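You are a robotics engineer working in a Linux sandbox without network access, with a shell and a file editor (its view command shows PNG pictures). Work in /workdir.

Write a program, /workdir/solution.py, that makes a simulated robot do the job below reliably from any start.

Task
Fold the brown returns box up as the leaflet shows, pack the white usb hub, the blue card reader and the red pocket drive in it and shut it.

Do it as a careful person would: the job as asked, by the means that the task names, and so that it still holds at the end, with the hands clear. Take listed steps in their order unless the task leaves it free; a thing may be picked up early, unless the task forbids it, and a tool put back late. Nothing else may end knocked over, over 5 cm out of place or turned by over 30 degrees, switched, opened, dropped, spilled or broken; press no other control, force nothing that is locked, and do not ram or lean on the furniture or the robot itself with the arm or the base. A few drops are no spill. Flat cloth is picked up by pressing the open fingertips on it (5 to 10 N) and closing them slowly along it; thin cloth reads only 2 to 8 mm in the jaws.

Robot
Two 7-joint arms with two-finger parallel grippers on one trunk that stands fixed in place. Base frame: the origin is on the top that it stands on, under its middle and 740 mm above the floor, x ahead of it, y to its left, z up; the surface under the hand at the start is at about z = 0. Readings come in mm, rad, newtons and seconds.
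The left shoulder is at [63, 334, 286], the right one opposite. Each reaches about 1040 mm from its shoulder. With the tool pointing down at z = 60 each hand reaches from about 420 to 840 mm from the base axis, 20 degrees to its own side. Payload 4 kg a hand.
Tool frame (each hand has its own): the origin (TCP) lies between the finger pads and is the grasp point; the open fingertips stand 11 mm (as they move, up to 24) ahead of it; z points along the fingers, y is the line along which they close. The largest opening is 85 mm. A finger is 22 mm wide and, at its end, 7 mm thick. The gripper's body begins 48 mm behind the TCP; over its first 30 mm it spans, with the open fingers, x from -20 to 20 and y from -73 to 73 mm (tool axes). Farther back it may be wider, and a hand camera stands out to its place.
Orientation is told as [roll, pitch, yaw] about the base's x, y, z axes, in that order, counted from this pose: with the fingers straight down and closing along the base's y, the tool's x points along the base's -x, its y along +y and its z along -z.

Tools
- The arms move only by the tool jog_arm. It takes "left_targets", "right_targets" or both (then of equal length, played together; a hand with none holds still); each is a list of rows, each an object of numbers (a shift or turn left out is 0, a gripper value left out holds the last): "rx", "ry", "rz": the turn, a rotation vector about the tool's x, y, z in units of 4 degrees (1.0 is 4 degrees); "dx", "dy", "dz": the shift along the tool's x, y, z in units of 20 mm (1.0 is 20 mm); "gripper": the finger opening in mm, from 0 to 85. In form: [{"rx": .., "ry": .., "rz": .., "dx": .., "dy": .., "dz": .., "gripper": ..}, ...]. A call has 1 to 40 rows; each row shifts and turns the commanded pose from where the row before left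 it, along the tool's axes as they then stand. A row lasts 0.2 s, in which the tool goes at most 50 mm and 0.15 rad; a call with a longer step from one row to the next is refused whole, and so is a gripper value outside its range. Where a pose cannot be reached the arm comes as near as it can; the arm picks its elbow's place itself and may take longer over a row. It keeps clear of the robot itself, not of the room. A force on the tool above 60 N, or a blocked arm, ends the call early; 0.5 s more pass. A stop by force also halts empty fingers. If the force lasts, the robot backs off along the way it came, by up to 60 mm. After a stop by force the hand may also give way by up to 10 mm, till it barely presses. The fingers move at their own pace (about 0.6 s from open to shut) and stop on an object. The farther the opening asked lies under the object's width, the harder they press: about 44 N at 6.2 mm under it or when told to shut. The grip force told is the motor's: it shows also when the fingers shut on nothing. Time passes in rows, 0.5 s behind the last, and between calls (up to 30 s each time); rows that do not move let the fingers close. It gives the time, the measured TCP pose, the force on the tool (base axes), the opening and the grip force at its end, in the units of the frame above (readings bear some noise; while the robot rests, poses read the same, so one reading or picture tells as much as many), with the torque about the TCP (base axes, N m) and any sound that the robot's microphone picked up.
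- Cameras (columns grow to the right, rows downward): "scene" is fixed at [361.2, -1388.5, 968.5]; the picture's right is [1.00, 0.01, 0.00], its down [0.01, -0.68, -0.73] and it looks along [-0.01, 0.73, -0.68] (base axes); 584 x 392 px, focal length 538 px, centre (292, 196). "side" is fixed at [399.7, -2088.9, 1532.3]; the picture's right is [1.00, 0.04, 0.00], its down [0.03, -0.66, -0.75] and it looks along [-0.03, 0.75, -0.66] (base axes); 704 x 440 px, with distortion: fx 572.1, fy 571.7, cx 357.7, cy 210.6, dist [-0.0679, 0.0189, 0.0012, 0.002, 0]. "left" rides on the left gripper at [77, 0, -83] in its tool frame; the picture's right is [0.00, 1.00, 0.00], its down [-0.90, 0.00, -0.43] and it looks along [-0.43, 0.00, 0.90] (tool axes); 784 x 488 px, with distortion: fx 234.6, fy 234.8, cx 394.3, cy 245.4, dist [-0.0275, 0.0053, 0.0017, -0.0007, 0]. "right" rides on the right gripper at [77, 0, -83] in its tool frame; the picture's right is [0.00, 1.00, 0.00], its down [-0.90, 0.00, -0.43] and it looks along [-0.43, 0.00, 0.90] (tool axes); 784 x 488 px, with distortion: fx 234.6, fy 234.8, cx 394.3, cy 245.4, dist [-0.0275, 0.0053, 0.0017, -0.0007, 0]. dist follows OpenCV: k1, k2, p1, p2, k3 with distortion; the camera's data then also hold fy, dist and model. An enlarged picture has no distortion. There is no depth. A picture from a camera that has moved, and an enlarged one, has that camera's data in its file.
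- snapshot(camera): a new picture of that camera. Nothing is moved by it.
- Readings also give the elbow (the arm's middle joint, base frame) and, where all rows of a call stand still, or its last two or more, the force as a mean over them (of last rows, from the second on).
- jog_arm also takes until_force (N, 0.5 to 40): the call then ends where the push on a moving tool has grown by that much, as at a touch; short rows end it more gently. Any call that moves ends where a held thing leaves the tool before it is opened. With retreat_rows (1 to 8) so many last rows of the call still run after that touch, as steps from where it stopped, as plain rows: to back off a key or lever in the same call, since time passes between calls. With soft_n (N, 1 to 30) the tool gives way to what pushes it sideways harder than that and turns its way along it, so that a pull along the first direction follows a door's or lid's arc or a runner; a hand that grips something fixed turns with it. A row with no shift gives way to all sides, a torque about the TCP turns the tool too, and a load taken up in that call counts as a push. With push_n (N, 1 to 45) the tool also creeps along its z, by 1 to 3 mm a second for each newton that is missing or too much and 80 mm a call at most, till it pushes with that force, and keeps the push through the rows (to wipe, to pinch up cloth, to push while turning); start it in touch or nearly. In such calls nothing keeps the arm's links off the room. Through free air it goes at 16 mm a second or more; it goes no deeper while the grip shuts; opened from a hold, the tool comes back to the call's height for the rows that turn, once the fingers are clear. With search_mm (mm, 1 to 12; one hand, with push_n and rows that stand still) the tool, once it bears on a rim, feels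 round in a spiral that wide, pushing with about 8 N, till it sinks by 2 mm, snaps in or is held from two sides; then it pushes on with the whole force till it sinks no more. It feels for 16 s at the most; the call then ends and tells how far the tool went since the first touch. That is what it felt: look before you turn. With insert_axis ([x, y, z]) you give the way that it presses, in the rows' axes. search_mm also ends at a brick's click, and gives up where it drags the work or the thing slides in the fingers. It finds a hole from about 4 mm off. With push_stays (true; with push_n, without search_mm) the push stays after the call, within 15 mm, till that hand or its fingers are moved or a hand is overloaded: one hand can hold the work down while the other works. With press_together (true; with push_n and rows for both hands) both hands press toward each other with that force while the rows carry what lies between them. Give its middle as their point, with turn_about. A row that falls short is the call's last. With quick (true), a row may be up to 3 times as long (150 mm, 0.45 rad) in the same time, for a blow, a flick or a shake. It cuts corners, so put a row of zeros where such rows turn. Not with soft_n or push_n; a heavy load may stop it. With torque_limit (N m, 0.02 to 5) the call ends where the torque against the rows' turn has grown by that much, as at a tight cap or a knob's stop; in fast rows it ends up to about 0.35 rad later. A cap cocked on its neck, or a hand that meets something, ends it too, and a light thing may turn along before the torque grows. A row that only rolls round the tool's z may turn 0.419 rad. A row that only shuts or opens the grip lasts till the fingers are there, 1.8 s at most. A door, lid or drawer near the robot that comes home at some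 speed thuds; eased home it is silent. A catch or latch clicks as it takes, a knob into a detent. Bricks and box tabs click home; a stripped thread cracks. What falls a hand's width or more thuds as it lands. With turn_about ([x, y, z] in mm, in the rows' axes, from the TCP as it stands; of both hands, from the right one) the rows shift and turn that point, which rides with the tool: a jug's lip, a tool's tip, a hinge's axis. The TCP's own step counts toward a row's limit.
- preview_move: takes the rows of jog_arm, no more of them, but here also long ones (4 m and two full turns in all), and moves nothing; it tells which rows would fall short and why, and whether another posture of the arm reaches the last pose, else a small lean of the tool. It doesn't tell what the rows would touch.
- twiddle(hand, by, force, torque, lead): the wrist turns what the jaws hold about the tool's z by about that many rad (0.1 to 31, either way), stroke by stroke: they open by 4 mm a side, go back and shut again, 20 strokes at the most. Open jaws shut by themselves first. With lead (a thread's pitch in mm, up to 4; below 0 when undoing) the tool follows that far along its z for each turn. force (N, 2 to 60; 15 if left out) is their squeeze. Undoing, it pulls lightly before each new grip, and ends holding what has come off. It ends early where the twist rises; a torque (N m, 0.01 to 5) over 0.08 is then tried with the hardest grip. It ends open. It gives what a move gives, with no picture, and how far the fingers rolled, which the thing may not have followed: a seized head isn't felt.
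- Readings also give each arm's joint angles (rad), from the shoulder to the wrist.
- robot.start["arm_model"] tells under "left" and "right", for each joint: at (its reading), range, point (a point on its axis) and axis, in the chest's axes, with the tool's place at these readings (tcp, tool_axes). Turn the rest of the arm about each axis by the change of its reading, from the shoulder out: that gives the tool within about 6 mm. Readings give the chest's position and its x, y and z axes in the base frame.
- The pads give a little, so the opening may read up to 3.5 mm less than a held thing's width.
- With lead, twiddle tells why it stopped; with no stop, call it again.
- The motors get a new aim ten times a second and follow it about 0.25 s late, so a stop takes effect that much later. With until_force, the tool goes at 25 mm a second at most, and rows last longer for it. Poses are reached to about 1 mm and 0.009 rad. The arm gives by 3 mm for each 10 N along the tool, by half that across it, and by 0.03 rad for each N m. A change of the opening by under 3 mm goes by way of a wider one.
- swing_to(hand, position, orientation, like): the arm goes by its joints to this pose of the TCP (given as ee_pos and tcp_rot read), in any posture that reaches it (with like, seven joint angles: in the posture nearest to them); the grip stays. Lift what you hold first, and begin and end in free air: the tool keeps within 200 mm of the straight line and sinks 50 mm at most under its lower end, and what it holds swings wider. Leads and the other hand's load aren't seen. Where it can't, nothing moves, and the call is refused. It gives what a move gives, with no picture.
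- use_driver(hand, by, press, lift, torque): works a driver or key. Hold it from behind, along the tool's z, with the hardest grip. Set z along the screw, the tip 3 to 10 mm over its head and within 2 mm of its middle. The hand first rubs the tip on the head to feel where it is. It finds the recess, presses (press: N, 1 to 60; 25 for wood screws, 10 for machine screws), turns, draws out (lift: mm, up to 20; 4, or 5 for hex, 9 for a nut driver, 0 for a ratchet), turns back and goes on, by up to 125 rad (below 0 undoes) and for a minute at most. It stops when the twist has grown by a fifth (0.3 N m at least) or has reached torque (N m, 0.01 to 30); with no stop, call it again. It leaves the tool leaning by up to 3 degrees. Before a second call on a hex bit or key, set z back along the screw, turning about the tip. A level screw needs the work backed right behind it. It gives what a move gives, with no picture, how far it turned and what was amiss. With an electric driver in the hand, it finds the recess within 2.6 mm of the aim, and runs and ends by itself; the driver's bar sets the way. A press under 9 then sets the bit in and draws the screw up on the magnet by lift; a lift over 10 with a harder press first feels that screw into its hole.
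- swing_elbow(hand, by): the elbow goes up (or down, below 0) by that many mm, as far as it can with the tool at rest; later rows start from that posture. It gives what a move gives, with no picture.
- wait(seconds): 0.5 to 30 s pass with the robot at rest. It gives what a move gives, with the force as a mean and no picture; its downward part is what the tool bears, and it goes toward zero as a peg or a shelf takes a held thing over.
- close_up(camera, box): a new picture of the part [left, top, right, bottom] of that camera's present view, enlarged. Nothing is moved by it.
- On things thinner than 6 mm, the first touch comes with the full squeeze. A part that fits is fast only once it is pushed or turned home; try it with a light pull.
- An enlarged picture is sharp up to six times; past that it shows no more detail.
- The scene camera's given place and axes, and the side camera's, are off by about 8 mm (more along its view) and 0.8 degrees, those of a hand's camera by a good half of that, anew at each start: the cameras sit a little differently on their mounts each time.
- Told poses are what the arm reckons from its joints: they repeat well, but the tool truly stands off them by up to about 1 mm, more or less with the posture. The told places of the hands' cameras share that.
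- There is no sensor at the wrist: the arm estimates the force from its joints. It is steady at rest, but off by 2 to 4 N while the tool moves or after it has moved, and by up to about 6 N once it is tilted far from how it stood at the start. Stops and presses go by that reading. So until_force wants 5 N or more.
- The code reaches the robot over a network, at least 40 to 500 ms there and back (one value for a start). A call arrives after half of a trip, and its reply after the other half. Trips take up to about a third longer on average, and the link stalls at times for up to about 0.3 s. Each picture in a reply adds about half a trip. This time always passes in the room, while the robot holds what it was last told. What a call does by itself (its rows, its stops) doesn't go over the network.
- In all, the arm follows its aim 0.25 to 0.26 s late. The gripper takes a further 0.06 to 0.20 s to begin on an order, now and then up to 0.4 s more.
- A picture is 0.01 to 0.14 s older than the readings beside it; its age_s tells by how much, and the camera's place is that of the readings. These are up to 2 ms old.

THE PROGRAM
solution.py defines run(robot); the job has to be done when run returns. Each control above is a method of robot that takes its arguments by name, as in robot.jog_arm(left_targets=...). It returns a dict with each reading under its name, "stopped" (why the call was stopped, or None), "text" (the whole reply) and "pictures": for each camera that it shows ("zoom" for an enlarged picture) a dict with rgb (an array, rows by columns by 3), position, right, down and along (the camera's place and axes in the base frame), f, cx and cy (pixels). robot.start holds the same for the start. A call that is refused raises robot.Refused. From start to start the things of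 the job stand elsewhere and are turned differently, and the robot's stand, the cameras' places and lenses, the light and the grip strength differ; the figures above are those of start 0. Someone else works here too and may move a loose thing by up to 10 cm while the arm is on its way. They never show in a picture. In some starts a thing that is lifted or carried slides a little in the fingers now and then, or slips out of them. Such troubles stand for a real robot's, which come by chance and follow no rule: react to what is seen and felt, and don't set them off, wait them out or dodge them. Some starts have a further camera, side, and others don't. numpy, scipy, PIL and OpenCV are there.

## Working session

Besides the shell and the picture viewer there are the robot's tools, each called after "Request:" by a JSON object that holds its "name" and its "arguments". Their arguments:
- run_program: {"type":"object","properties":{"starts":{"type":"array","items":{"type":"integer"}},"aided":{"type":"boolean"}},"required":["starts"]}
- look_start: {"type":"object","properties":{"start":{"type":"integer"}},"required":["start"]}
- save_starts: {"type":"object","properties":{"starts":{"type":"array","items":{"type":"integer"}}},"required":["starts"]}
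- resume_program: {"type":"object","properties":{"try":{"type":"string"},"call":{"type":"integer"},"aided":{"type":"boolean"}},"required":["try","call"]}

Start 0 reads:
time: 0.0
left_ee_pos: [374.5, -35.4, 275.8]
left_tcp_rot: [0.0, 0.0, 0.0]
left_ft_force: [0.0, 0.0, 0.0]
left_ft_torque: [0.0, 0.0, 0.0]
left_opening: 85.1
left_finger_force: 0.0
left_joint angles: [0.604, 0.473, -0.407, 1.382, 0.187, 1.323, 2.126]
left_elbow: [219.1, 227.1, 661.0]
right_ee_pos: [504.3, -526.4, 286.7]
right_tcp_rot: [0.0, -0.002, 0.0]
right_ft_force: [0.0, 0.0, 0.0]
right_ft_torque: [0.0, 0.0, 0.0]
right_opening: 85.1
right_finger_force: 0.0
right_joint angles: [0.019, 0.492, 0.719, 1.377, -0.323, 1.389, -2.443]
right_elbow: [263.1, -333.2, 655.0]
chest position: [0.0, 0.2, 285.8]
chest axes: [[1.0, 0.0, 0.0], [0.0, 1.0, 0.0], [0.0, 0.0, 1.0]]
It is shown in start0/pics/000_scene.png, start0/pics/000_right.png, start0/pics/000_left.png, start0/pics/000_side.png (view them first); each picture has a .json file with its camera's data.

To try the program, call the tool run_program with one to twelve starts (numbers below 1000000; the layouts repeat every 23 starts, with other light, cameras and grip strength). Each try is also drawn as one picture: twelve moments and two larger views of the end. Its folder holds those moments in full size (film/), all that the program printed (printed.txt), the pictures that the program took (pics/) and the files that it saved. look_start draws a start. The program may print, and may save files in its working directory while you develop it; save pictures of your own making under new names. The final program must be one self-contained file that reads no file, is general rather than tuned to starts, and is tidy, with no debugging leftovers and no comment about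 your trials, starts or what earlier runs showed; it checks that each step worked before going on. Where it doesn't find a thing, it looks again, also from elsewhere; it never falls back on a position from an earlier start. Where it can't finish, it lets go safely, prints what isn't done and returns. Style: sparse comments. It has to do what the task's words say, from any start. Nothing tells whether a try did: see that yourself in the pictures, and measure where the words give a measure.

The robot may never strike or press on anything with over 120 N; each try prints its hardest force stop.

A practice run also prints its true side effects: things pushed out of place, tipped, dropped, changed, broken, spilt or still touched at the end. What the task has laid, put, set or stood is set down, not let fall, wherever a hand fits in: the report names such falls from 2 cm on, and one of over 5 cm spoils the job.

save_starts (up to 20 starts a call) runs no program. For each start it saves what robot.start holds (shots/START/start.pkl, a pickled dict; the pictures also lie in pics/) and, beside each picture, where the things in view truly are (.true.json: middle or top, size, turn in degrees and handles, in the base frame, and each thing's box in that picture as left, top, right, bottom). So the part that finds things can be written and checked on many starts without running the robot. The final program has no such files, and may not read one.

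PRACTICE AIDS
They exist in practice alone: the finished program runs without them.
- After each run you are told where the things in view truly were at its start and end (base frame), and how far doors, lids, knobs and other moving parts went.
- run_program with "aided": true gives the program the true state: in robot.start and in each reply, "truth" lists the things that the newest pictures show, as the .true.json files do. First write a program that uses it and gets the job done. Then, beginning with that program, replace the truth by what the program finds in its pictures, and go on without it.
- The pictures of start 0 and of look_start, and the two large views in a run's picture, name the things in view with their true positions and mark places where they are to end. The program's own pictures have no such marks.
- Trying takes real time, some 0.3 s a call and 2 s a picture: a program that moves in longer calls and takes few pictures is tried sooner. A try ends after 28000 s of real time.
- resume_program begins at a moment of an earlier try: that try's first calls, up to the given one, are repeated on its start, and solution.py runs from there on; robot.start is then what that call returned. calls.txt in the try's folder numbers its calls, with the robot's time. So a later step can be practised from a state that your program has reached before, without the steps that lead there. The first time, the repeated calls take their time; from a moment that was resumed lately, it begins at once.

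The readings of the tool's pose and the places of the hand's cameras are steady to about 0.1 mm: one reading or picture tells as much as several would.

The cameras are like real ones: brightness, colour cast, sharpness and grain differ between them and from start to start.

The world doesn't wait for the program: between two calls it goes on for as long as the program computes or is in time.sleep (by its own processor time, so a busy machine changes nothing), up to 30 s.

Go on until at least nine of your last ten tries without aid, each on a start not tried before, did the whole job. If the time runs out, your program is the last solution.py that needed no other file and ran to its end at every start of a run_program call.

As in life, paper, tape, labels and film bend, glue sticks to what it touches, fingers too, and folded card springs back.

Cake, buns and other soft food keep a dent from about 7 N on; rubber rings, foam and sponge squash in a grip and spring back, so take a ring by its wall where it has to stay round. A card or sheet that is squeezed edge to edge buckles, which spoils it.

```bash
cd /workdir; ls -laR . | head -50; cat start0/pics/*.json; nproc; free -g; python3 -V
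```

```text
.:
total 16
drwxr-xr-x  4 agent agent 4096 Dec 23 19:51 .
drwxr-xr-x 22 root  root  4096 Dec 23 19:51 ..
drwxr-xr-x  2 agent agent 4096 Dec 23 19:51 pics
drwxr-xr-x  3 agent agent 4096 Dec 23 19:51 start0

./pics:
total 8
drwxr-xr-x 2 agent agent 4096 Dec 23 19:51 .
drwxr-xr-x 4 agent agent 4096 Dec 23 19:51 ..

./start0:
total 12
drwxr-xr-x 3 agent agent 4096 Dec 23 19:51 .
drwxr-xr-x 4 agent agent 4096 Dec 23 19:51 ..
drwxr-xr-x 2 agent agent 4096 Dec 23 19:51 pics

./start0/pics:
total 1680
drwxr-xr-x 2 agent agent   4096 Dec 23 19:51 .
drwxr-xr-x 3 agent agent   4096 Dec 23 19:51 ..
-rw-r--r-- 1 agent agent    270 Jan  1  1970 000_left.json
-rw-r--r-- 1 agent agent 447330 Jan  1  1970 000_left.png
-rw-r--r-- 1 agent agent    273 Jan  1  1970 000_right.json
-rw-r--r-- 1 agent agent 484995 Jan  1  1970 000_right.png
-rw-r--r-- 1 agent agent    194 Jan  1  1970 000_scene.json
-rw-r--r-- 1 agent agent 314913 Jan  1  1970 000_scene.png
-rw-r--r-- 1 agent agent    271 Jan  1  1970 000_side.json
-rw-r--r-- 1 agent agent 440686 Jan  1  1970 000_side.png
{"position": [298.1, -34.6, 358.4], "right": [-0.0004, 1.0, -0.0003], "down": [0.902, 0.0004, 0.4317], "along": [0.4317, -0.0002, -0.902], "f": 234.6, "cx": 394.3, "cy": 245.4, "fy": 234.8, "dist": [-0.0275, 0.0053, 0.0017, -0.0007, 0], "model": "radial", "age_s": 0.04}{"position": [427.1, -527.9, 369.1], "right": [-0.0001, 1.0, -0.0007], "down": [0.9013, 0.0004, 0.4331], "along": [0.4331, -0.0006, -0.9013], "f": 234.6, "cx": 394.3, "cy": 245.4, "fy": 234.8, "dist": [-0.0275, 0.0053, 0.0017, -0.0007, 0], "model": "radial", "age_s": 0.02}{"position": [361.2, -1388.5, 968.5], "right": [0.9999, 0.0145, 0.0], "down": [0.01, -0.6845, -0.7289], "along": [-0.0106, 0.7289, -0.6846], "f": 538.5, "cx": 292.0, "cy": 196.0,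 "age_s": 0.089}{"position": [399.7, -2088.9, 1532.3], "right": [0.999, 0.0436, 0.0], "down": [0.0286, -0.6564, -0.7539], "along": [-0.0329, 0.7532, -0.657], "f": 572.1, "cx": 357.7, "cy": 210.6, "fy": 571.7, "dist": [-0.0679, 0.0189, 0.0012, 0.002, 0], "model": "radial", "age_s": 0.12}2
               total        used        free      shared  buff/cache   available
Mem:               3           0           3           0           0           3
Swap:              0           0           0
Python 3.13.15
```

View /workdir/start0/pics/000_scene.png

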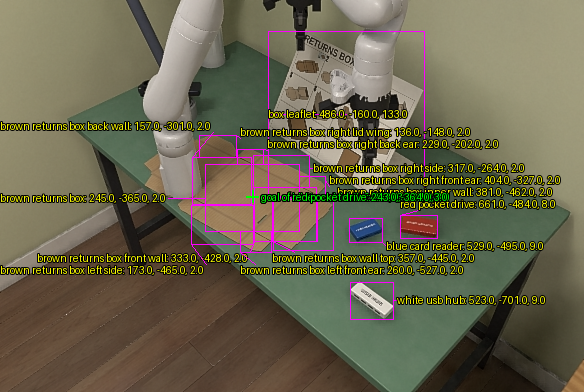

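View /workdir/start0/pics/000_right.png

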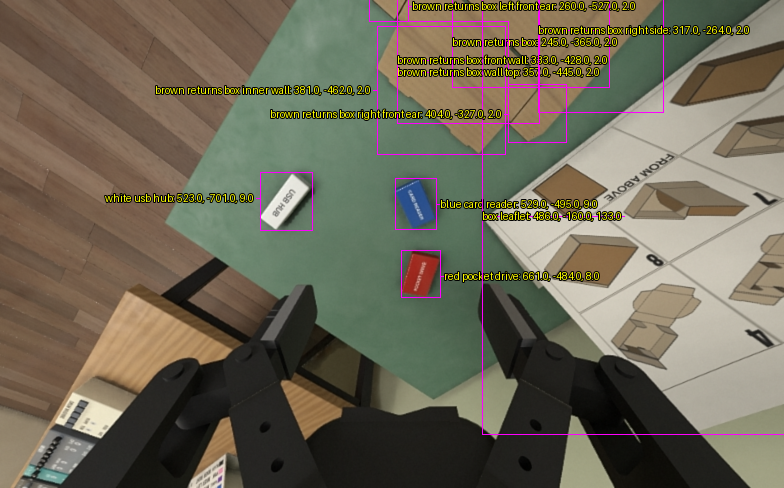

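View /workdir/start0/pics/000_left.png

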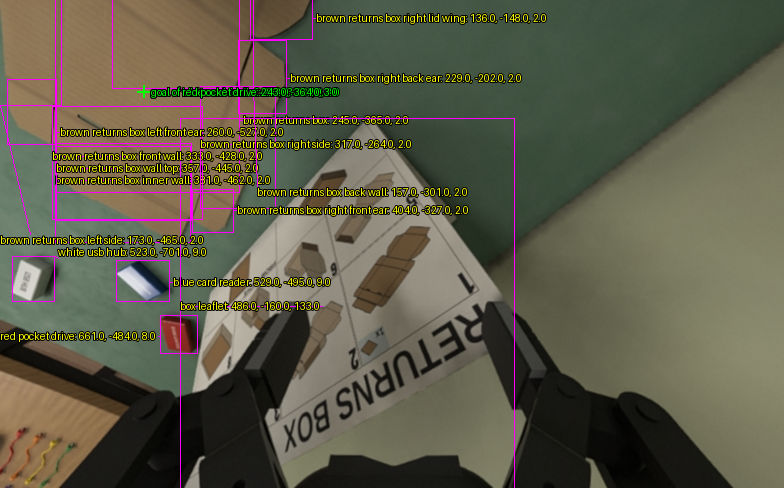

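View /workdir/start0/pics/000_side.png

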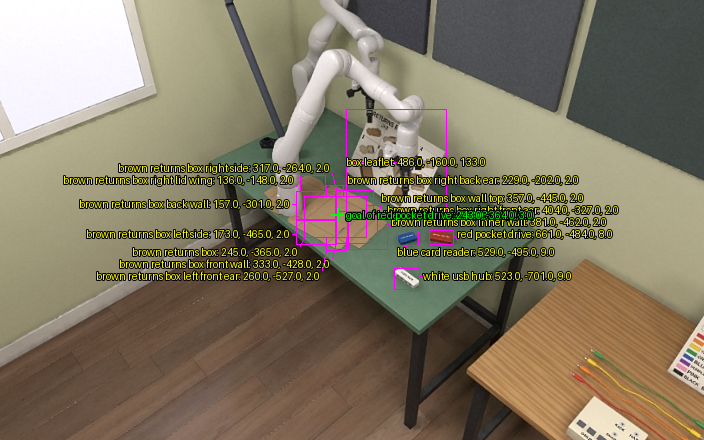

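Request:
{"name": "save_starts", "arguments": {"starts": [0,1,2,3,4,5,6,7,8,9,10,11]}}

```text
shots/0: start.pkl, pics/000_scene.true.json, pics/000_right.true.json, pics/000_left.true.json, pics/000_side.true.json
shots/1: start.pkl, pics/000_scene.true.json, pics/000_right.true.json, pics/000_left.true.json, pics/000_side.true.json
shots/2: start.pkl, pics/000_scene.true.json, pics/000_right.true.json, pics/000_left.true.json, pics/000_side.true.json
shots/3: start.pkl, pics/000_scene.true.json, pics/000_right.true.json, pics/000_left.true.json, pics/000_side.true.json
shots/4: start.pkl, pics/000_scene.true.json, pics/000_right.true.json, pics/000_left.true.json, pics/000_side.true.json
shots/5: start.pkl, pics/000_scene.true.json, pics/000_right.true.json, pics/000_left.true.json, pics/000_side.true.json
shots/6: start.pkl, pics/000_scene.true.json, pics/000_right.true.json, pics/000_left.true.json, pics/000_side.true.json
shots/7: start.pkl, pics/000_scene.true.json, pics/000_right.true.json, pics/000_left.true.json, pics/000_side.true.json
shots/8: start.pkl, pics/000_scene.true.json, pics/000_right.true.json, pics/000_left.true.json, pics/000_side.true.json
shots/9: start.pkl, pics/000_scene.true.json, pics/000_right.true.json, pics/000_left.true.json, pics/000_side.true.json
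shots/10: start.pkl, pics/000_scene.true.json, pics/000_right.true.json, pics/000_left.true.json, pics/000_side.true.json
shots/11: start.pkl, pics/000_scene.true.json, pics/000_right.true.json, pics/000_left.true.json, pics/000_side.true.json
```

```bash
cd /workdir; ls -R shots/0 shots/1; cat shots/0/pics/000_scene.true.json; python3 -c "
import pickle
s=pickle.load(open('shots/0/start.pkl','rb'))
for k,v in s.items():
    if k=='pictures':
        for c,p in v.items(): print(c,{a:(b if a!='rgb' else b.shape) for a,b in p.items()})
    else: print(k,repr(v))
"
```

```text
shots/0:
pics
start.pkl

shots/0/pics:
000_left.json
000_left.png
000_left.true.json
000_right.json
000_right.png
000_right.true.json
000_scene.json
000_scene.png
000_scene.true.json
000_side.json
000_side.png
000_side.true.json

shots/1:
pics
start.pkl

shots/1/pics:
000_left.json
000_left.png
000_left.true.json
000_right.json
000_right.png
000_right.true.json
000_scene.json
000_scene.png
000_scene.true.json
000_side.json
000_side.png
000_side.true.json
{"time_s": 0.0, "things": [{"name": "brown returns box", "centre": [245.0, -365.0, 2.0], "size": [193.0, 163.0, 3.0], "yaw": 54.0, "tilt": 0, "foot_top_z": [0.0, 3.0], "box": [205, 164, 299, 231]}, {"name": "white usb hub", "centre": [523.0, -701.0, 9.0], "size": [95.0, 32.0, 18.0], "yaw": -44.0, "tilt": 0, "foot_top_z": [0.0, 18.0], "box": [350, 282, 393, 319]}, {"name": "brown returns box inside", "top": [243.0, -364.0, 3.0], "size": [166.0, 126.0], "yaw": 54.0}, {"name": "blue card reader", "centre": [529.0, -495.0, 9.0], "size": [70.0, 42.0, 17.0], "yaw": 25.0, "tilt": 0, "foot_top_z": [0.0, 17.0], "box": [349, 218, 382, 242]}, {"name": "red pocket drive", "centre": [661.0, -484.0, 8.0], "size": [85.0, 50.0, 16.0], "yaw": 167.0, "tilt": 0, "foot_top_z":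 [0.0, 16.0], "box": [400, 215, 437, 238]}, {"name": "box leaflet", "centre": [486.0, -160.0, 133.0], "size": [420.0, 193.0, 265.0], "yaw": -48.0, "tilt": 0, "foot_top_z": [0.0, 265.0], "box": [268, 31, 424, 199]}, {"name": "brown returns box inner wall", "centre": [381.0, -462.0, 2.0], "handles": [[396.0, -473.0, 2.0]], "moves": "turns", "axis": [-0.58, -0.81, 0.0], "pivot": [360.0, -447.0, 2.0], "now": -0.0, "shut_open": [90.0, 0.0], "box": [273, 197, 333, 250]}, {"name": "brown returns box wall top", "centre": [357.0, -445.0, 2.0], "moves": "turns", "axis": [-0.58, -0.81, 0.0], "pivot": [354.0, -443.0, 2.0], "now": -0.0, "shut_open": [90.0, 0.0], "box": [272, 196, 317, 241]}, {"name": "brown returns box front wall", "centre": [333.0, -428.0, 2.0], "moves": "turns", "axis": [-0.58, -0.81, 0.0], "pivot": [311.0, -412.0, 2.0], "now": -0.0, "shut_open": [90.0, 0.0], "box": [254, 187, 316, 241]}, {"name": "brown returns box right back ear", "centre": [229.0, -202.0, 2.0], "handles": [[208.0, -192.0, 2.0]], "moves": "turns", "axis": [0.58, 0.81, 0.0], "pivot": [253.0, -218.0, 2.0], "now": 0.0, "shut_open": [90.0, 0.0], "box": [237, 149, 263, 164]}, {"name": "brown returns box right side", "centre": [317.0, -264.0, 2.0], "moves": "turns", "axis": [0.81, -0.58, 0.0], "pivot": [301.0, -286.0, 2.0], "now": 0.0, "shut_open": [90.0, 0.0], "box": [253, 155, 309, 187]}, {"name": "brown returns box right front ear", "centre": [404.0, -327.0, 2.0], "handles": [[420.0, -344.0, 2.0]], "moves": "turns", "axis": [-0.58, -0.81, 0.0], "pivot": [380.0, -310.0, 2.0], "now": -0.0, "shut_open": [90.0, 0.0], "box": [299, 176, 325, 195]}, {"name": "brown returns box left front ear", "centre": [260.0, -527.0, 2.0], "handles": [[285.0, -532.0, 2.0]], "moves": "turns", "axis": [-0.58, -0.81, 0.0],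 "pivot": [236.0, -511.0, 2.0], "now": -0.0, "shut_open": [90.0, 0.0], "box": [240, 231, 271, 252]}, {"name": "brown returns box right lid wing", "centre": [136.0, -148.0, 2.0], "handles": [[135.0, -127.0, 2.0]], "moves": "turns", "axis": [0.81, -0.58, 0.0], "pivot": [127.0, -167.0, 2.0], "now": 0.0, "shut_open": [90.0, 0.0], "box": [199, 135, 236, 157]}, {"name": "brown returns box back wall", "centre": [157.0, -301.0, 2.0], "moves": "turns", "axis": [0.58, 0.81, 0.0], "pivot": [178.0, -317.0, 2.0], "now": -0.0, "shut_open": [90.0, 0.0], "box": [192, 157, 251, 204]}, {"name": "brown returns box left side", "centre": [173.0, -465.0, 2.0], "moves": "turns", "axis": [-0.81, 0.58, 0.0], "pivot": [189.0, -443.0, 2.0], "now": 0.0, "shut_open": [90.0, 0.0], "box": [191, 205, 253, 244]}]}stopped None
text 'time: 0.0\nleft_ee_pos: [374.5, -35.4, 275.8]\nleft_tcp_rot: [0.0, 0.0, 0.0]\nleft_ft_force: [0.0, 0.0, 0.0]\nleft_ft_torque: [0.0, 0.0, 0.0]\nleft_opening: 85.1\nleft_finger_force: 0.0\nleft_joint angles: [0.604, 0.473, -0.407, 1.382, 0.187, 1.323, 2.126]\nleft_elbow: [219.1, 227.1, 661.0]\nright_ee_pos: [504.3, -526.4, 286.7]\nright_tcp_rot: [0.0, -0.002, 0.0]\nright_ft_force: [0.0, 0.0, 0.0]\nright_ft_torque: [0.0, 0.0, 0.0]\nright_opening: 85.1\nright_finger_force: 0.0\nright_joint angles: [0.019, 0.492, 0.719, 1.377, -0.323, 1.389, -2.443]\nright_elbow: [263.1, -333.2, 655.0]\nchest position: [0.0, 0.2, 285.8]\nchest axes: [[1.0, 0.0, 0.0], [0.0, 1.0, 0.0], [0.0, 0.0, 1.0]]'
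time 0.0
left_ee_pos [374.5, -35.4, 275.8]
left_tcp_rot [0.0, 0.0, 0.0]
left_ft_force [0.0, 0.0, 0.0]
left_ft_torque [0.0, 0.0, 0.0]
left_opening 85.1
left_finger_force 0.0
left_joint angles [0.604, 0.473, -0.407, 1.382, 0.187, 1.323, 2.126]
left_elbow [219.1, 227.1, 661.0]
right_ee_pos [504.3, -526.4, 286.7]
right_tcp_rot [0.0, -0.002, 0.0]
right_ft_force [0.0, 0.0, 0.0]
right_ft_torque [0.0, 0.0, 0.0]
right_opening 85.1
right_finger_force 0.0
right_joint angles [0.019, 0.492, 0.719, 1.377, -0.323, 1.389, -2.443]
right_elbow [263.1, -333.2, 655.0]
chest position [0.0, 0.2, 285.8]
chest axes [[1.0, 0.0, 0.0], [0.0, 1.0, 0.0], [0.0, 0.0, 1.0]]
scene {'position': array([  361.2, -1388.5,   968.5]), 'right': array([0.9999, 0.0145, 0.    ]), 'down': array([ 0.01  , -0.6845, -0.7289]), 'along': array([-0.0106,  0.7289, -0.6846]), 'f': 538.5, 'cx': 292.0, 'cy': 196.0, 'age_s': 0.089, 'rgb': (392, 584, 3)}
right {'position': array([ 427.1, -527.9,  369.1]), 'right': array([-1.e-04,  1.e+00, -7.e-04]), 'down': array([9.013e-01, 4.000e-04, 4.331e-01]), 'along': array([ 4.331e-01, -6.000e-04, -9.013e-01]), 'f': 234.6, 'cx': 394.3, 'cy': 245.4, 'fy': 234.8, 'dist': array([-0.0275,  0.0053,  0.0017, -0.0007,  0.    ]), 'model': 'radial', 'age_s': 0.02, 'rgb': (488, 784, 3)}
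left {'position': array([298.1, -34.6, 358.4]), 'right': array([-4.e-04,  1.e+00, -3.e-04]), 'down': array([9.020e-01, 4.000e-04, 4.317e-01]), 'along': array([ 4.317e-01, -2.000e-04, -9.020e-01]), 'f': 234.6, 'cx': 394.3, 'cy': 245.4, 'fy': 234.8, 'dist': array([-0.0275,  0.0053,  0.0017, -0.0007,  0.    ]), 'model': 'radial', 'age_s': 0.04, 'rgb': (488, 784, 3)}
side {'position': array([  399.7, -2088.9,  1532.3]), 'right': array([0.999 , 0.0436, 0.    ]), 'down': array([ 0.0286, -0.6564, -0.7539]), 'along': array([-0.0329,  0.7532, -0.657 ]), 'f': 572.1, 'cx': 357.7, 'cy': 210.6, 'fy': 571.7, 'dist': array([-0.0679,  0.0189,  0.0012,  0.002 ,  0.    ]), 'model': 'radial', 'age_s': 0.12, 'rgb': (440, 704, 3)}
arm_model {'left': {'at': [0.60371, 0.47351, -0.40614, 1.383, 0.18692, 1.32313, 2.12564], 'range': [[-3.05433, 3.05433], [-2.19911, 2.19911], [-3.05433, 3.05433], [0.03491, 2.53073], [-3.05433, 3.05433], [-2.04204, 2.04204], [-3.05433, 3.05433]], 'point': [[60.0, 330.0, -128.3], [63.1, 334.4, 0.0], [145.6, 285.2, 187.3], [219.4, 227.2, 375.7], [320.8, 52.0, 325.7], [374.8, -35.4, 299.7], [374.6, -35.4, 132.2]], 'axis': [[0.0, 0.0, -1.0], [0.5676, 0.8233, 0.0], [0.3754, -0.2588, 0.89], [0.8109, 0.5568, -0.1801], [0.5111, -0.8237, -0.2454], [0.8497, 0.5272, 0.0001], [-0.0001, 0.0003, -1.0]], 'slides': [False, False, False, False, False, False, False], 'tcp': [374.6, -35.4, -9.8], 'tool_axes': [[-1.0, -0.0004, 0.0001], [-0.0004, 1.0, 0.0003], [-0.0001, 0.0003, -1.0]]}, 'right': {'at': [0.0199, 0.49288, 0.71925, 1.37654, -0.32271, 1.38928, -2.44416], 'range': [[-3.05433, 3.05433], [-2.19911, 2.19911], [-3.05433, 3.05433], [0.03491, 2.53073], [-3.05433, 3.05433], [-2.04204, 2.04204], [-3.05433, 3.05433]], 'point': [[60.0, -330.0, -128.3], [60.1, -335.4, 0.0], [159.7, -339.8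, 185.4], [262.9, -332.9, 368.7], [423.7, -459.7, 329.4], [503.7, -526.4, 310.4], [504.1, -526.4, 143.0]], 'axis': [[0.0, 0.0, 1.0], [-0.0199, 0.9998, 0.0], [-0.473, -0.0094, -0.881], [0.5653, 0.7637, -0.3117], [-0.7544, 0.6315, 0.1791], [0.642, 0.7667, 0.0004], [-0.0013, 0.0006, 1.0]], 'slides': [False, False, False, False, False, False, False], 'tcp': [504.2, -526.5, 0.9], 'tool_axes': [[-1.0, -0.0003, -0.0013], [-0.0003, 1.0, -0.0006], [0.0013, -0.0006, -1.0]]}}
```

Request:
{"name": "save_starts", "arguments": {"starts": [12,13,14,15,16,17,18,19,20,21,22]}}

```text
shots/12: start.pkl, pics/000_scene.true.json, pics/000_right.true.json, pics/000_left.true.json, pics/000_side.true.json
shots/13: start.pkl, pics/000_scene.true.json, pics/000_right.true.json, pics/000_left.true.json, pics/000_side.true.json
shots/14: start.pkl, pics/000_scene.true.json, pics/000_right.true.json, pics/000_left.true.json, pics/000_side.true.json
shots/15: start.pkl, pics/000_scene.true.json, pics/000_right.true.json, pics/000_left.true.json, pics/000_side.true.json
shots/16: start.pkl, pics/000_scene.true.json, pics/000_right.true.json, pics/000_left.true.json, pics/000_side.true.json
shots/17: start.pkl, pics/000_scene.true.json, pics/000_right.true.json, pics/000_left.true.json, pics/000_side.true.json
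shots/18: start.pkl, pics/000_scene.true.json, pics/000_right.true.json, pics/000_left.true.json, pics/000_side.true.json
shots/19: start.pkl, pics/000_scene.true.json, pics/000_right.true.json, pics/000_left.true.json, pics/000_side.true.json
shots/20: start.pkl, pics/000_scene.true.json, pics/000_right.true.json, pics/000_left.true.json, pics/000_side.true.json
shots/21: start.pkl, pics/000_scene.true.json, pics/000_right.true.json, pics/000_left.true.json, pics/000_side.true.json
shots/22: start.pkl, pics/000_scene.true.json, pics/000_right.true.json, pics/000_left.true.json, pics/000_side.true.json
```

```bash
cd /workdir; mkdir -p v; cat > truth.py <<'E'
import json,glob,sys,pickle
def truth(s):
    d={}
    for f in glob.glob(f'shots/{s}/pics/*.true.json'):
        for t in json.load(open(f))['things']: d[t['name']]=t
    return d
if __name__=='__main__':
  for s in range(23):
    d=truth(s); st=pickle.load(open(f'shots/{s}/start.pkl','rb'))
    print('==',s,list(st['pictures']),st['left_ee_pos'],st['right_ee_pos'],st['chest position'], st['arm_model']['left']['point'][0],st['arm_model']['right']['point'][0])
    for n,t in d.items():
        if 'size' in t: print('   ',n,t.get('centre',t.get('top')),t['size'],t['yaw'])
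E
python3 truth.py
python3 -c "
from PIL import Image
for k in range(2):
  W=Image.new('RGB',(584*3,392*4))
  for i in range(12):
    s=k*12+i
    if s<23: W.paste(Image.open(f'shots/{s}/pics/000_scene.png').resize((584,392)),(584*(i%3),392*(i//3)))
  W.save(f'v/scenes{k}.png')
"
```

```text
== 0 ['scene', 'right', 'left', 'side'] [374.5, -35.4, 275.8] [504.3, -526.4, 286.7] [0.0, 0.2, 285.8] [60.0, 330.0, -128.3] [60.0, -330.0, -128.3]
    brown returns box [245.0, -365.0, 2.0] [193.0, 163.0, 3.0] 54.0
    white usb hub [523.0, -701.0, 9.0] [95.0, 32.0, 18.0] -44.0
    brown returns box inside [243.0, -364.0, 3.0] [166.0, 126.0] 54.0
    blue card reader [529.0, -495.0, 9.0] [70.0, 42.0, 17.0] 25.0
    red pocket drive [661.0, -484.0, 8.0] [85.0, 50.0, 16.0] 167.0
    box leaflet [486.0, -160.0, 133.0] [420.0, 193.0, 265.0] -48.0
== 1 ['scene', 'right', 'left', 'side'] [543.4, 6.1, 326.8] [427.6, -443.1, 337.3] [-0.0, -0.1, 285.8] [60.0, 330.0, -128.3] [60.0, -330.0, -128.3]
    brown returns box [147.0, 180.0, 2.0] [193.0, 163.0, 3.0] 6.0
    white usb hub [220.0, -244.0, 9.0] [95.0, 32.0, 18.0] 34.0
    brown returns box inside [147.0, 181.0, 3.0] [166.0, 126.0] 6.0
    blue card reader [8.0, -226.0, 9.0] [70.0, 42.0, 17.0] 8.0
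    red pocket drive [169.0, -126.0, 8.0] [85.0, 50.0, 16.0] 103.0
    box leaflet [498.0, 158.0, 133.0] [420.0, 193.0, 265.0] -84.0
== 2 ['scene', 'right', 'left', 'side'] [540.5, -54.4, 314.9] [421.3, -623.8, 294.3] [-0.0, 0.1, 285.7] [60.0, 330.0, -128.3] [60.0, -330.0, -128.3]
    brown returns box [243.0, -404.0, 2.0] [193.0, 163.0, 3.0] 33.0
    white usb hub [458.0, -654.0, 9.0] [95.0, 32.0, 18.0] 87.0
    brown returns box inside [242.0, -403.0, 3.0] [166.0, 126.0] 33.0
    blue card reader [512.0, -562.0, 9.0] [70.0, 42.0, 17.0] 86.0
    red pocket drive [633.0, -498.0, 8.0] [85.0, 50.0, 16.0] -173.0
    box leaflet [429.0, -115.0, 133.0] [420.0, 193.0, 265.0] -39.0
== 3 ['scene', 'right', 'left', 'side'] [453.2, -77.6, 341.6] [319.3, -484.7, 262.2] [0.0, -0.0, 285.8] [60.0, 330.0, -128.3] [60.0, -330.0, -128.3]
    brown returns box [250.0, -263.0, 2.0] [193.0, 163.0, 3.0] 55.0
    white usb hub [393.0, -637.0, 9.0] [95.0, 32.0, 18.0] -27.0
    brown returns box inside [248.0, -262.0, 3.0] [166.0, 126.0] 55.0
    blue card reader [408.0, -495.0, 9.0] [70.0, 42.0, 17.0] 69.0
    red pocket drive [514.0, -371.0, 8.0] [85.0, 50.0, 16.0] -109.0
    box leaflet [475.0, -56.0, 133.0] [420.0, 193.0, 265.0] -51.0
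== 4 ['scene', 'right', 'left', 'side'] [548.7, 304.4, 239.1] [442.9, -120.6, 297.8] [-0.2, 0.1, 285.7] [60.0, 330.0, -128.3] [60.0, -330.0, -128.3]
    brown returns box [146.0, 151.0, 2.0] [193.0, 163.0, 3.0] -6.0
    white usb hub [68.0, -182.0, 9.0] [95.0, 32.0, 18.0] -55.0
    blue card reader [336.0, -11.0, 9.0] [70.0, 42.0, 17.0] -28.0
    red pocket drive [178.0, -183.0, 8.0] [85.0, 50.0, 16.0] -140.0
    box leaflet [410.0, 271.0, 133.0] [420.0, 193.0, 265.0] -88.0
== 5 ['scene', 'right', 'left', 'side'] [436.5, 144.7, 277.9] [437.5, -141.7, 336.4] [0.1, 0.1, 285.7] [60.0, 330.0, -128.3] [60.0, -330.0, -128.3]
    brown returns box [115.0, 156.0, 2.0] [193.0, 163.0, 3.0] 10.0
    white usb hub [191.0, -254.0, 9.0] [95.0, 32.0, 18.0] 161.0
    blue card reader [208.0, -120.0, 9.0] [70.0, 42.0, 17.0] 91.0
    red pocket drive [354.0, -99.0, 8.0] [85.0, 50.0, 16.0] 4.0
    box leaflet [470.0, 247.0, 133.0] [420.0, 193.0, 265.0] -103.0
== 6 ['scene', 'right', 'left', 'side'] [542.5, -27.7, 330.2] [442.2, -646.8, 245.2] [0.1, -0.1, 285.9] [60.0, 330.0, -128.3] [60.0, -330.0, -128.3]
    brown returns box [266.0, -412.0, 2.0] [193.0, 163.0, 3.0] 58.0
    white usb hub [490.0, -617.0, 9.0] [95.0, 32.0, 18.0] -76.0
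    brown returns box inside [265.0, -412.0, 3.0] [166.0, 126.0] 58.0
    blue card reader [400.0, -687.0, 9.0] [70.0, 42.0, 17.0] -31.0
    red pocket drive [584.0, -559.0, 8.0] [85.0, 50.0, 16.0] -35.0
    box leaflet [464.0, -161.0, 133.0] [420.0, 193.0, 265.0] -41.0
== 7 ['scene', 'right', 'left', 'side'] [371.9, -58.0, 243.6] [430.5, -459.4, 324.0] [0.1, 0.2, 285.7] [60.0, 330.0, -128.3] [60.0, -330.0, -128.3]
    brown returns box [317.0, -439.0, 2.0] [193.0, 163.0, 3.0] 58.0
    white usb hub [454.0, -693.0, 9.0] [95.0, 32.0, 18.0] 10.0
    brown returns box inside [315.0, -438.0, 3.0] [166.0, 126.0] 58.0
    blue card reader [569.0, -571.0, 9.0] [70.0, 42.0, 17.0] -89.0
    red pocket drive [588.0, -451.0, 8.0] [85.0, 50.0, 16.0] 118.0
    box leaflet [497.0, -110.0, 133.0] [420.0, 193.0, 265.0] -42.0
== 8 ['scene', 'right', 'left', 'side'] [426.4, 172.6, 318.2] [477.8, -258.7, 242.6] [-0.1, -0.1, 285.6] [60.0, 330.0, -128.3] [60.0, -330.0, -128.3]
    brown returns box [166.0, 127.0, 2.0] [193.0, 163.0, 3.0] 3.0
    white usb hub [63.0, -221.0, 9.0] [95.0, 32.0, 18.0] 40.0
    brown returns box inside [166.0, 129.0, 3.0] [166.0, 126.0] 3.0
    blue card reader [254.0, -170.0, 9.0] [70.0, 42.0, 17.0] 6.0
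    red pocket drive [420.0, -66.0, 8.0] [85.0, 50.0, 16.0] -102.0
    box leaflet [458.0, 229.0, 133.0] [420.0, 193.0, 265.0] -72.0
== 9 ['scene', 'right', 'left', 'side'] [513.2, 360.1, 242.3] [453.6, -75.4, 336.4] [0.2, -0.0, 285.6] [60.0, 330.0, -128.3] [60.0, -330.0, -128.3]
    brown returns box [91.0, 168.0, 2.0] [193.0, 163.0, 3.0] -1.0
    white usb hub [32.0, -98.0, 9.0] [95.0, 32.0, 18.0] -180.0
    brown returns box inside [91.0, 170.0, 3.0] [166.0, 126.0] -1.0
    blue card reader [317.0, 6.0, 9.0] [70.0, 42.0, 17.0] 72.0
    red pocket drive [314.0, -154.0, 8.0] [85.0, 50.0, 16.0] -103.0
    box leaflet [506.0, 244.0, 133.0] [420.0, 193.0, 265.0] -88.0
== 10 ['scene', 'right', 'left', 'side'] [440.7, 130.9, 296.3] [485.7, -242.9, 280.8] [-0.1, -0.0, 285.9] [60.0, 330.0, -128.3] [60.0, -330.0, -128.3]
    brown returns box [90.0, 153.0, 2.0] [193.0, 163.0, 3.0] 7.0
    white usb hub [77.0, -205.0, 9.0] [95.0, 32.0, 18.0] -117.0
    brown returns box inside [90.0, 154.0, 3.0] [166.0, 126.0] 7.0
    blue card reader [348.0, -153.0, 9.0] [70.0, 42.0, 17.0] -114.0
    red pocket drive [274.0, -62.0, 8.0] [85.0, 50.0, 16.0] -2.0
    box leaflet [470.0, 229.0, 133.0] [420.0, 193.0, 265.0] -76.0
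== 11 ['scene', 'right', 'left', 'side'] [542.5, -28.7, 293.0] [438.9, -473.1, 264.2] [0.0, -0.2, 285.7] [60.0, 330.0, -128.3] [60.0, -330.0, -128.3]
    brown returns box [282.0, -450.0, 2.0] [193.0, 163.0, 3.0] 64.0
    white usb hub [520.0, -627.0, 9.0] [95.0, 32.0, 18.0] -24.0
    brown returns box inside [280.0, -449.0, 3.0] [166.0, 126.0] 64.0
    blue card reader [548.0, -411.0, 9.0] [70.0, 42.0, 17.0] -44.0
    red pocket drive [660.0, -374.0, 8.0] [85.0, 50.0, 16.0] 8.0
    box leaflet [498.0, -107.0, 133.0] [420.0, 193.0, 265.0] -41.0
== 12 ['scene', 'right', 'left', 'side'] [543.2, -17.3, 292.3] [441.2, -488.6, 257.8] [0.1, -0.1, 285.6] [60.0, 330.0, -128.3] [60.0, -330.0, -128.3]
    brown returns box [231.0, -211.0, 2.0] [193.0, 163.0, 3.0] 66.0
    white usb hub [399.0, -570.0, 9.0] [95.0, 32.0, 18.0] -82.0
    brown returns box inside [229.0, -210.0, 3.0] [166.0, 126.0] 66.0
    blue card reader [526.0, -535.0, 9.0] [70.0, 42.0, 17.0] 47.0
    red pocket drive [477.0, -322.0, 8.0] [85.0, 50.0, 16.0] -141.0
    box leaflet [464.0, -42.0, 133.0] [420.0, 193.0, 265.0] -44.0
== 13 ['scene', 'right', 'left', 'side'] [376.6, -1.7, 233.7] [405.7, -520.3, 283.9] [-0.0, -0.0, 285.7] [60.0, 330.0, -128.3] [60.0, -330.0, -128.3]
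    brown returns box [319.0, -398.0, 2.0] [193.0, 163.0, 3.0] 78.0
    white usb hub [673.0, -483.0, 9.0] [95.0, 32.0, 18.0] -93.0
    brown returns box inside [317.0, -398.0, 3.0] [166.0, 126.0] 78.0
    blue card reader [501.0, -615.0, 9.0] [70.0, 42.0, 17.0] -121.0
    red pocket drive [584.0, -369.0, 8.0] [85.0, 50.0, 16.0] -52.0
    box leaflet [414.0, -73.0, 133.0] [420.0, 193.0, 265.0] -36.0
== 14 ['scene', 'right', 'left', 'side'] [506.6, 195.8, 267.1] [421.3, -186.6, 322.8] [-0.0, 0.1, 285.9] [60.0, 330.0, -128.3] [60.0, -330.0, -128.3]
    brown returns box [171.0, 151.0, 2.0] [193.0, 163.0, 3.0] -4.0
    white usb hub [175.0, -224.0, 9.0] [95.0, 32.0, 18.0] 137.0
    brown returns box inside [171.0, 153.0, 3.0] [166.0, 126.0] -4.0
    blue card reader [194.0, -118.0, 9.0] [70.0, 42.0, 17.0] -121.0
    red pocket drive [42.0, -182.0, 8.0] [85.0, 50.0, 16.0] 69.0
    box leaflet [483.0, 110.0, 133.0] [420.0, 193.0, 265.0] -87.0
== 15 ['scene', 'right', 'left', 'side'] [541.3, -47.2, 282.8] [456.9, -523.9, 253.4] [-0.0, -0.3, 285.9] [60.0, 330.0, -128.3] [60.0, -330.0, -128.3]
    brown returns box [272.0, -415.0, 2.0] [193.0, 163.0, 3.0] 72.0
    white usb hub [537.0, -613.0, 9.0] [95.0, 32.0, 18.0] -160.0
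    brown returns box inside [270.0, -414.0, 3.0] [166.0, 126.0] 72.0
    blue card reader [559.0, -344.0, 9.0] [70.0, 42.0, 17.0] 73.0
    red pocket drive [622.0, -649.0, 8.0] [85.0, 50.0, 16.0] 51.0
    box leaflet [449.0, -57.0, 133.0] [420.0, 193.0, 265.0] -39.0
== 16 ['scene', 'right', 'left', 'side'] [427.3, 170.1, 275.2] [501.8, -208.2, 282.9] [0.0, 0.0, 285.9] [60.0, 330.0, -128.3] [60.0, -330.0, -128.3]
    brown returns box [198.0, 122.0, 2.0] [193.0, 163.0, 3.0] 11.0
    white usb hub [61.0, -144.0, 9.0] [95.0, 32.0, 18.0] 14.0
    brown returns box inside [198.0, 124.0, 3.0] [166.0, 126.0] 11.0
    blue card reader [360.0, -198.0, 9.0] [70.0, 42.0, 17.0] 121.0
    red pocket drive [217.0, -118.0, 8.0] [85.0, 50.0, 16.0] 17.0
    box leaflet [458.0, 207.0, 133.0] [420.0, 193.0, 265.0] -82.0
== 17 ['scene', 'right', 'left', 'side'] [374.3, -42.7, 278.9] [461.7, -549.9, 254.9] [0.0, -0.0, 285.9] [60.0, 330.0, -128.3] [60.0, -330.0, -128.3]
    brown returns box [281.0, -450.0, 2.0] [193.0, 163.0, 3.0] 29.0
    white usb hub [635.0, -603.0, 9.0] [95.0, 32.0, 18.0] -110.0
    brown returns box inside [280.0, -448.0, 3.0] [166.0, 126.0] 29.0
    blue card reader [519.0, -591.0, 9.0] [70.0, 42.0, 17.0] -140.0
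    red pocket drive [548.0, -334.0, 8.0] [85.0, 50.0, 16.0] -156.0
    box leaflet [392.0, -49.0, 133.0] [420.0, 193.0, 265.0] -29.0
== 18 ['scene', 'right', 'left', 'side'] [540.9, -50.5, 316.5] [418.9, -466.4, 267.8] [0.1, -0.0, 285.9] [60.0, 330.0, -128.3] [60.0, -330.0, -128.3]
    brown returns box [301.0, -365.0, 2.0] [193.0, 163.0, 3.0] 30.0
    white usb hub [525.0, -675.0, 9.0] [95.0, 32.0, 18.0] -53.0
    brown returns box inside [300.0, -363.0, 3.0] [166.0, 126.0] 30.0
    blue card reader [513.0, -549.0, 9.0] [70.0, 42.0, 17.0] -127.0
    red pocket drive [629.0, -379.0, 8.0] [85.0, 50.0, 16.0] -85.0
    box leaflet [483.0, -68.0, 133.0] [420.0, 193.0, 265.0] -51.0
== 19 ['scene', 'right', 'left', 'side'] [452.7, -80.3, 334.2] [499.6, -596.5, 252.8] [0.1, 0.1, 285.8] [60.0, 330.0, -128.3] [60.0, -330.0, -128.3]
    brown returns box [248.0, -301.0, 2.0] [193.0, 163.0, 3.0] 48.0
    white usb hub [539.0, -652.0, 9.0] [95.0, 32.0, 18.0] -151.0
    brown returns box inside [247.0, -299.0, 3.0] [166.0, 126.0] 48.0
    blue card reader [353.0, -552.0, 9.0] [70.0, 42.0, 17.0] 35.0
    red pocket drive [589.0, -429.0, 8.0] [85.0, 50.0, 16.0] -57.0
    box leaflet [428.0, -64.0, 133.0] [420.0, 193.0, 265.0] -60.0
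== 20 ['scene', 'right', 'left', 'side'] [375.6, -25.5, 340.9] [402.2, -510.5, 293.2] [-0.2, -0.1, 285.8] [60.0, 330.0, -128.3] [60.0, -330.0, -128.3]
    brown returns box [260.0, -378.0, 2.0] [193.0, 163.0, 3.0] 62.0
    white usb hub [456.0, -622.0, 9.0] [95.0, 32.0, 18.0] 151.0
    brown returns box inside [259.0, -377.0, 3.0] [166.0, 126.0] 62.0
    blue card reader [519.0, -536.0, 9.0] [70.0, 42.0, 17.0] 174.0
    red pocket drive [535.0, -396.0, 8.0] [85.0, 50.0, 16.0] -28.0
    box leaflet [457.0, -90.0, 133.0] [420.0, 193.0, 265.0] -48.0
== 21 ['scene', 'right', 'left', 'side'] [427.4, 169.4, 275.7] [491.0, -232.4, 307.0] [0.0, -0.1, 285.9] [60.0, 330.0, -128.3] [60.0, -330.0, -128.3]
    brown returns box [107.0, 159.0, 2.0] [193.0, 163.0, 3.0] -8.0
    white usb hub [180.0, -185.0, 9.0] [95.0, 32.0, 18.0] -62.0
    brown returns box inside [107.0, 161.0, 3.0] [166.0, 126.0] -8.0
    blue card reader [281.0, -58.0, 9.0] [70.0, 42.0, 17.0] -145.0
    red pocket drive [313.0, -212.0, 8.0] [85.0, 50.0, 16.0] -15.0
    box leaflet [484.0, 306.0, 133.0] [420.0, 193.0, 265.0] -93.0
== 22 ['scene', 'right', 'left', 'side'] [543.3, -16.2, 336.4] [465.9, -590.9, 268.5] [-0.0, 0.2, 286.0] [60.0, 330.0, -128.3] [60.0, -330.0, -128.3]
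    brown returns box [245.0, -306.0, 2.0] [193.0, 163.0, 3.0] 44.0
    white usb hub [475.0, -635.0, 9.0] [95.0, 32.0, 18.0] 104.0
    brown returns box inside [244.0, -305.0, 3.0] [166.0, 126.0] 44.0
    blue card reader [448.0, -490.0, 9.0] [70.0, 42.0, 17.0] -36.0
    red pocket drive [559.0, -428.0, 8.0] [85.0, 50.0, 16.0] -60.0
    box leaflet [420.0, -53.0, 133.0] [420.0, 193.0, 265.0] -55.0
```

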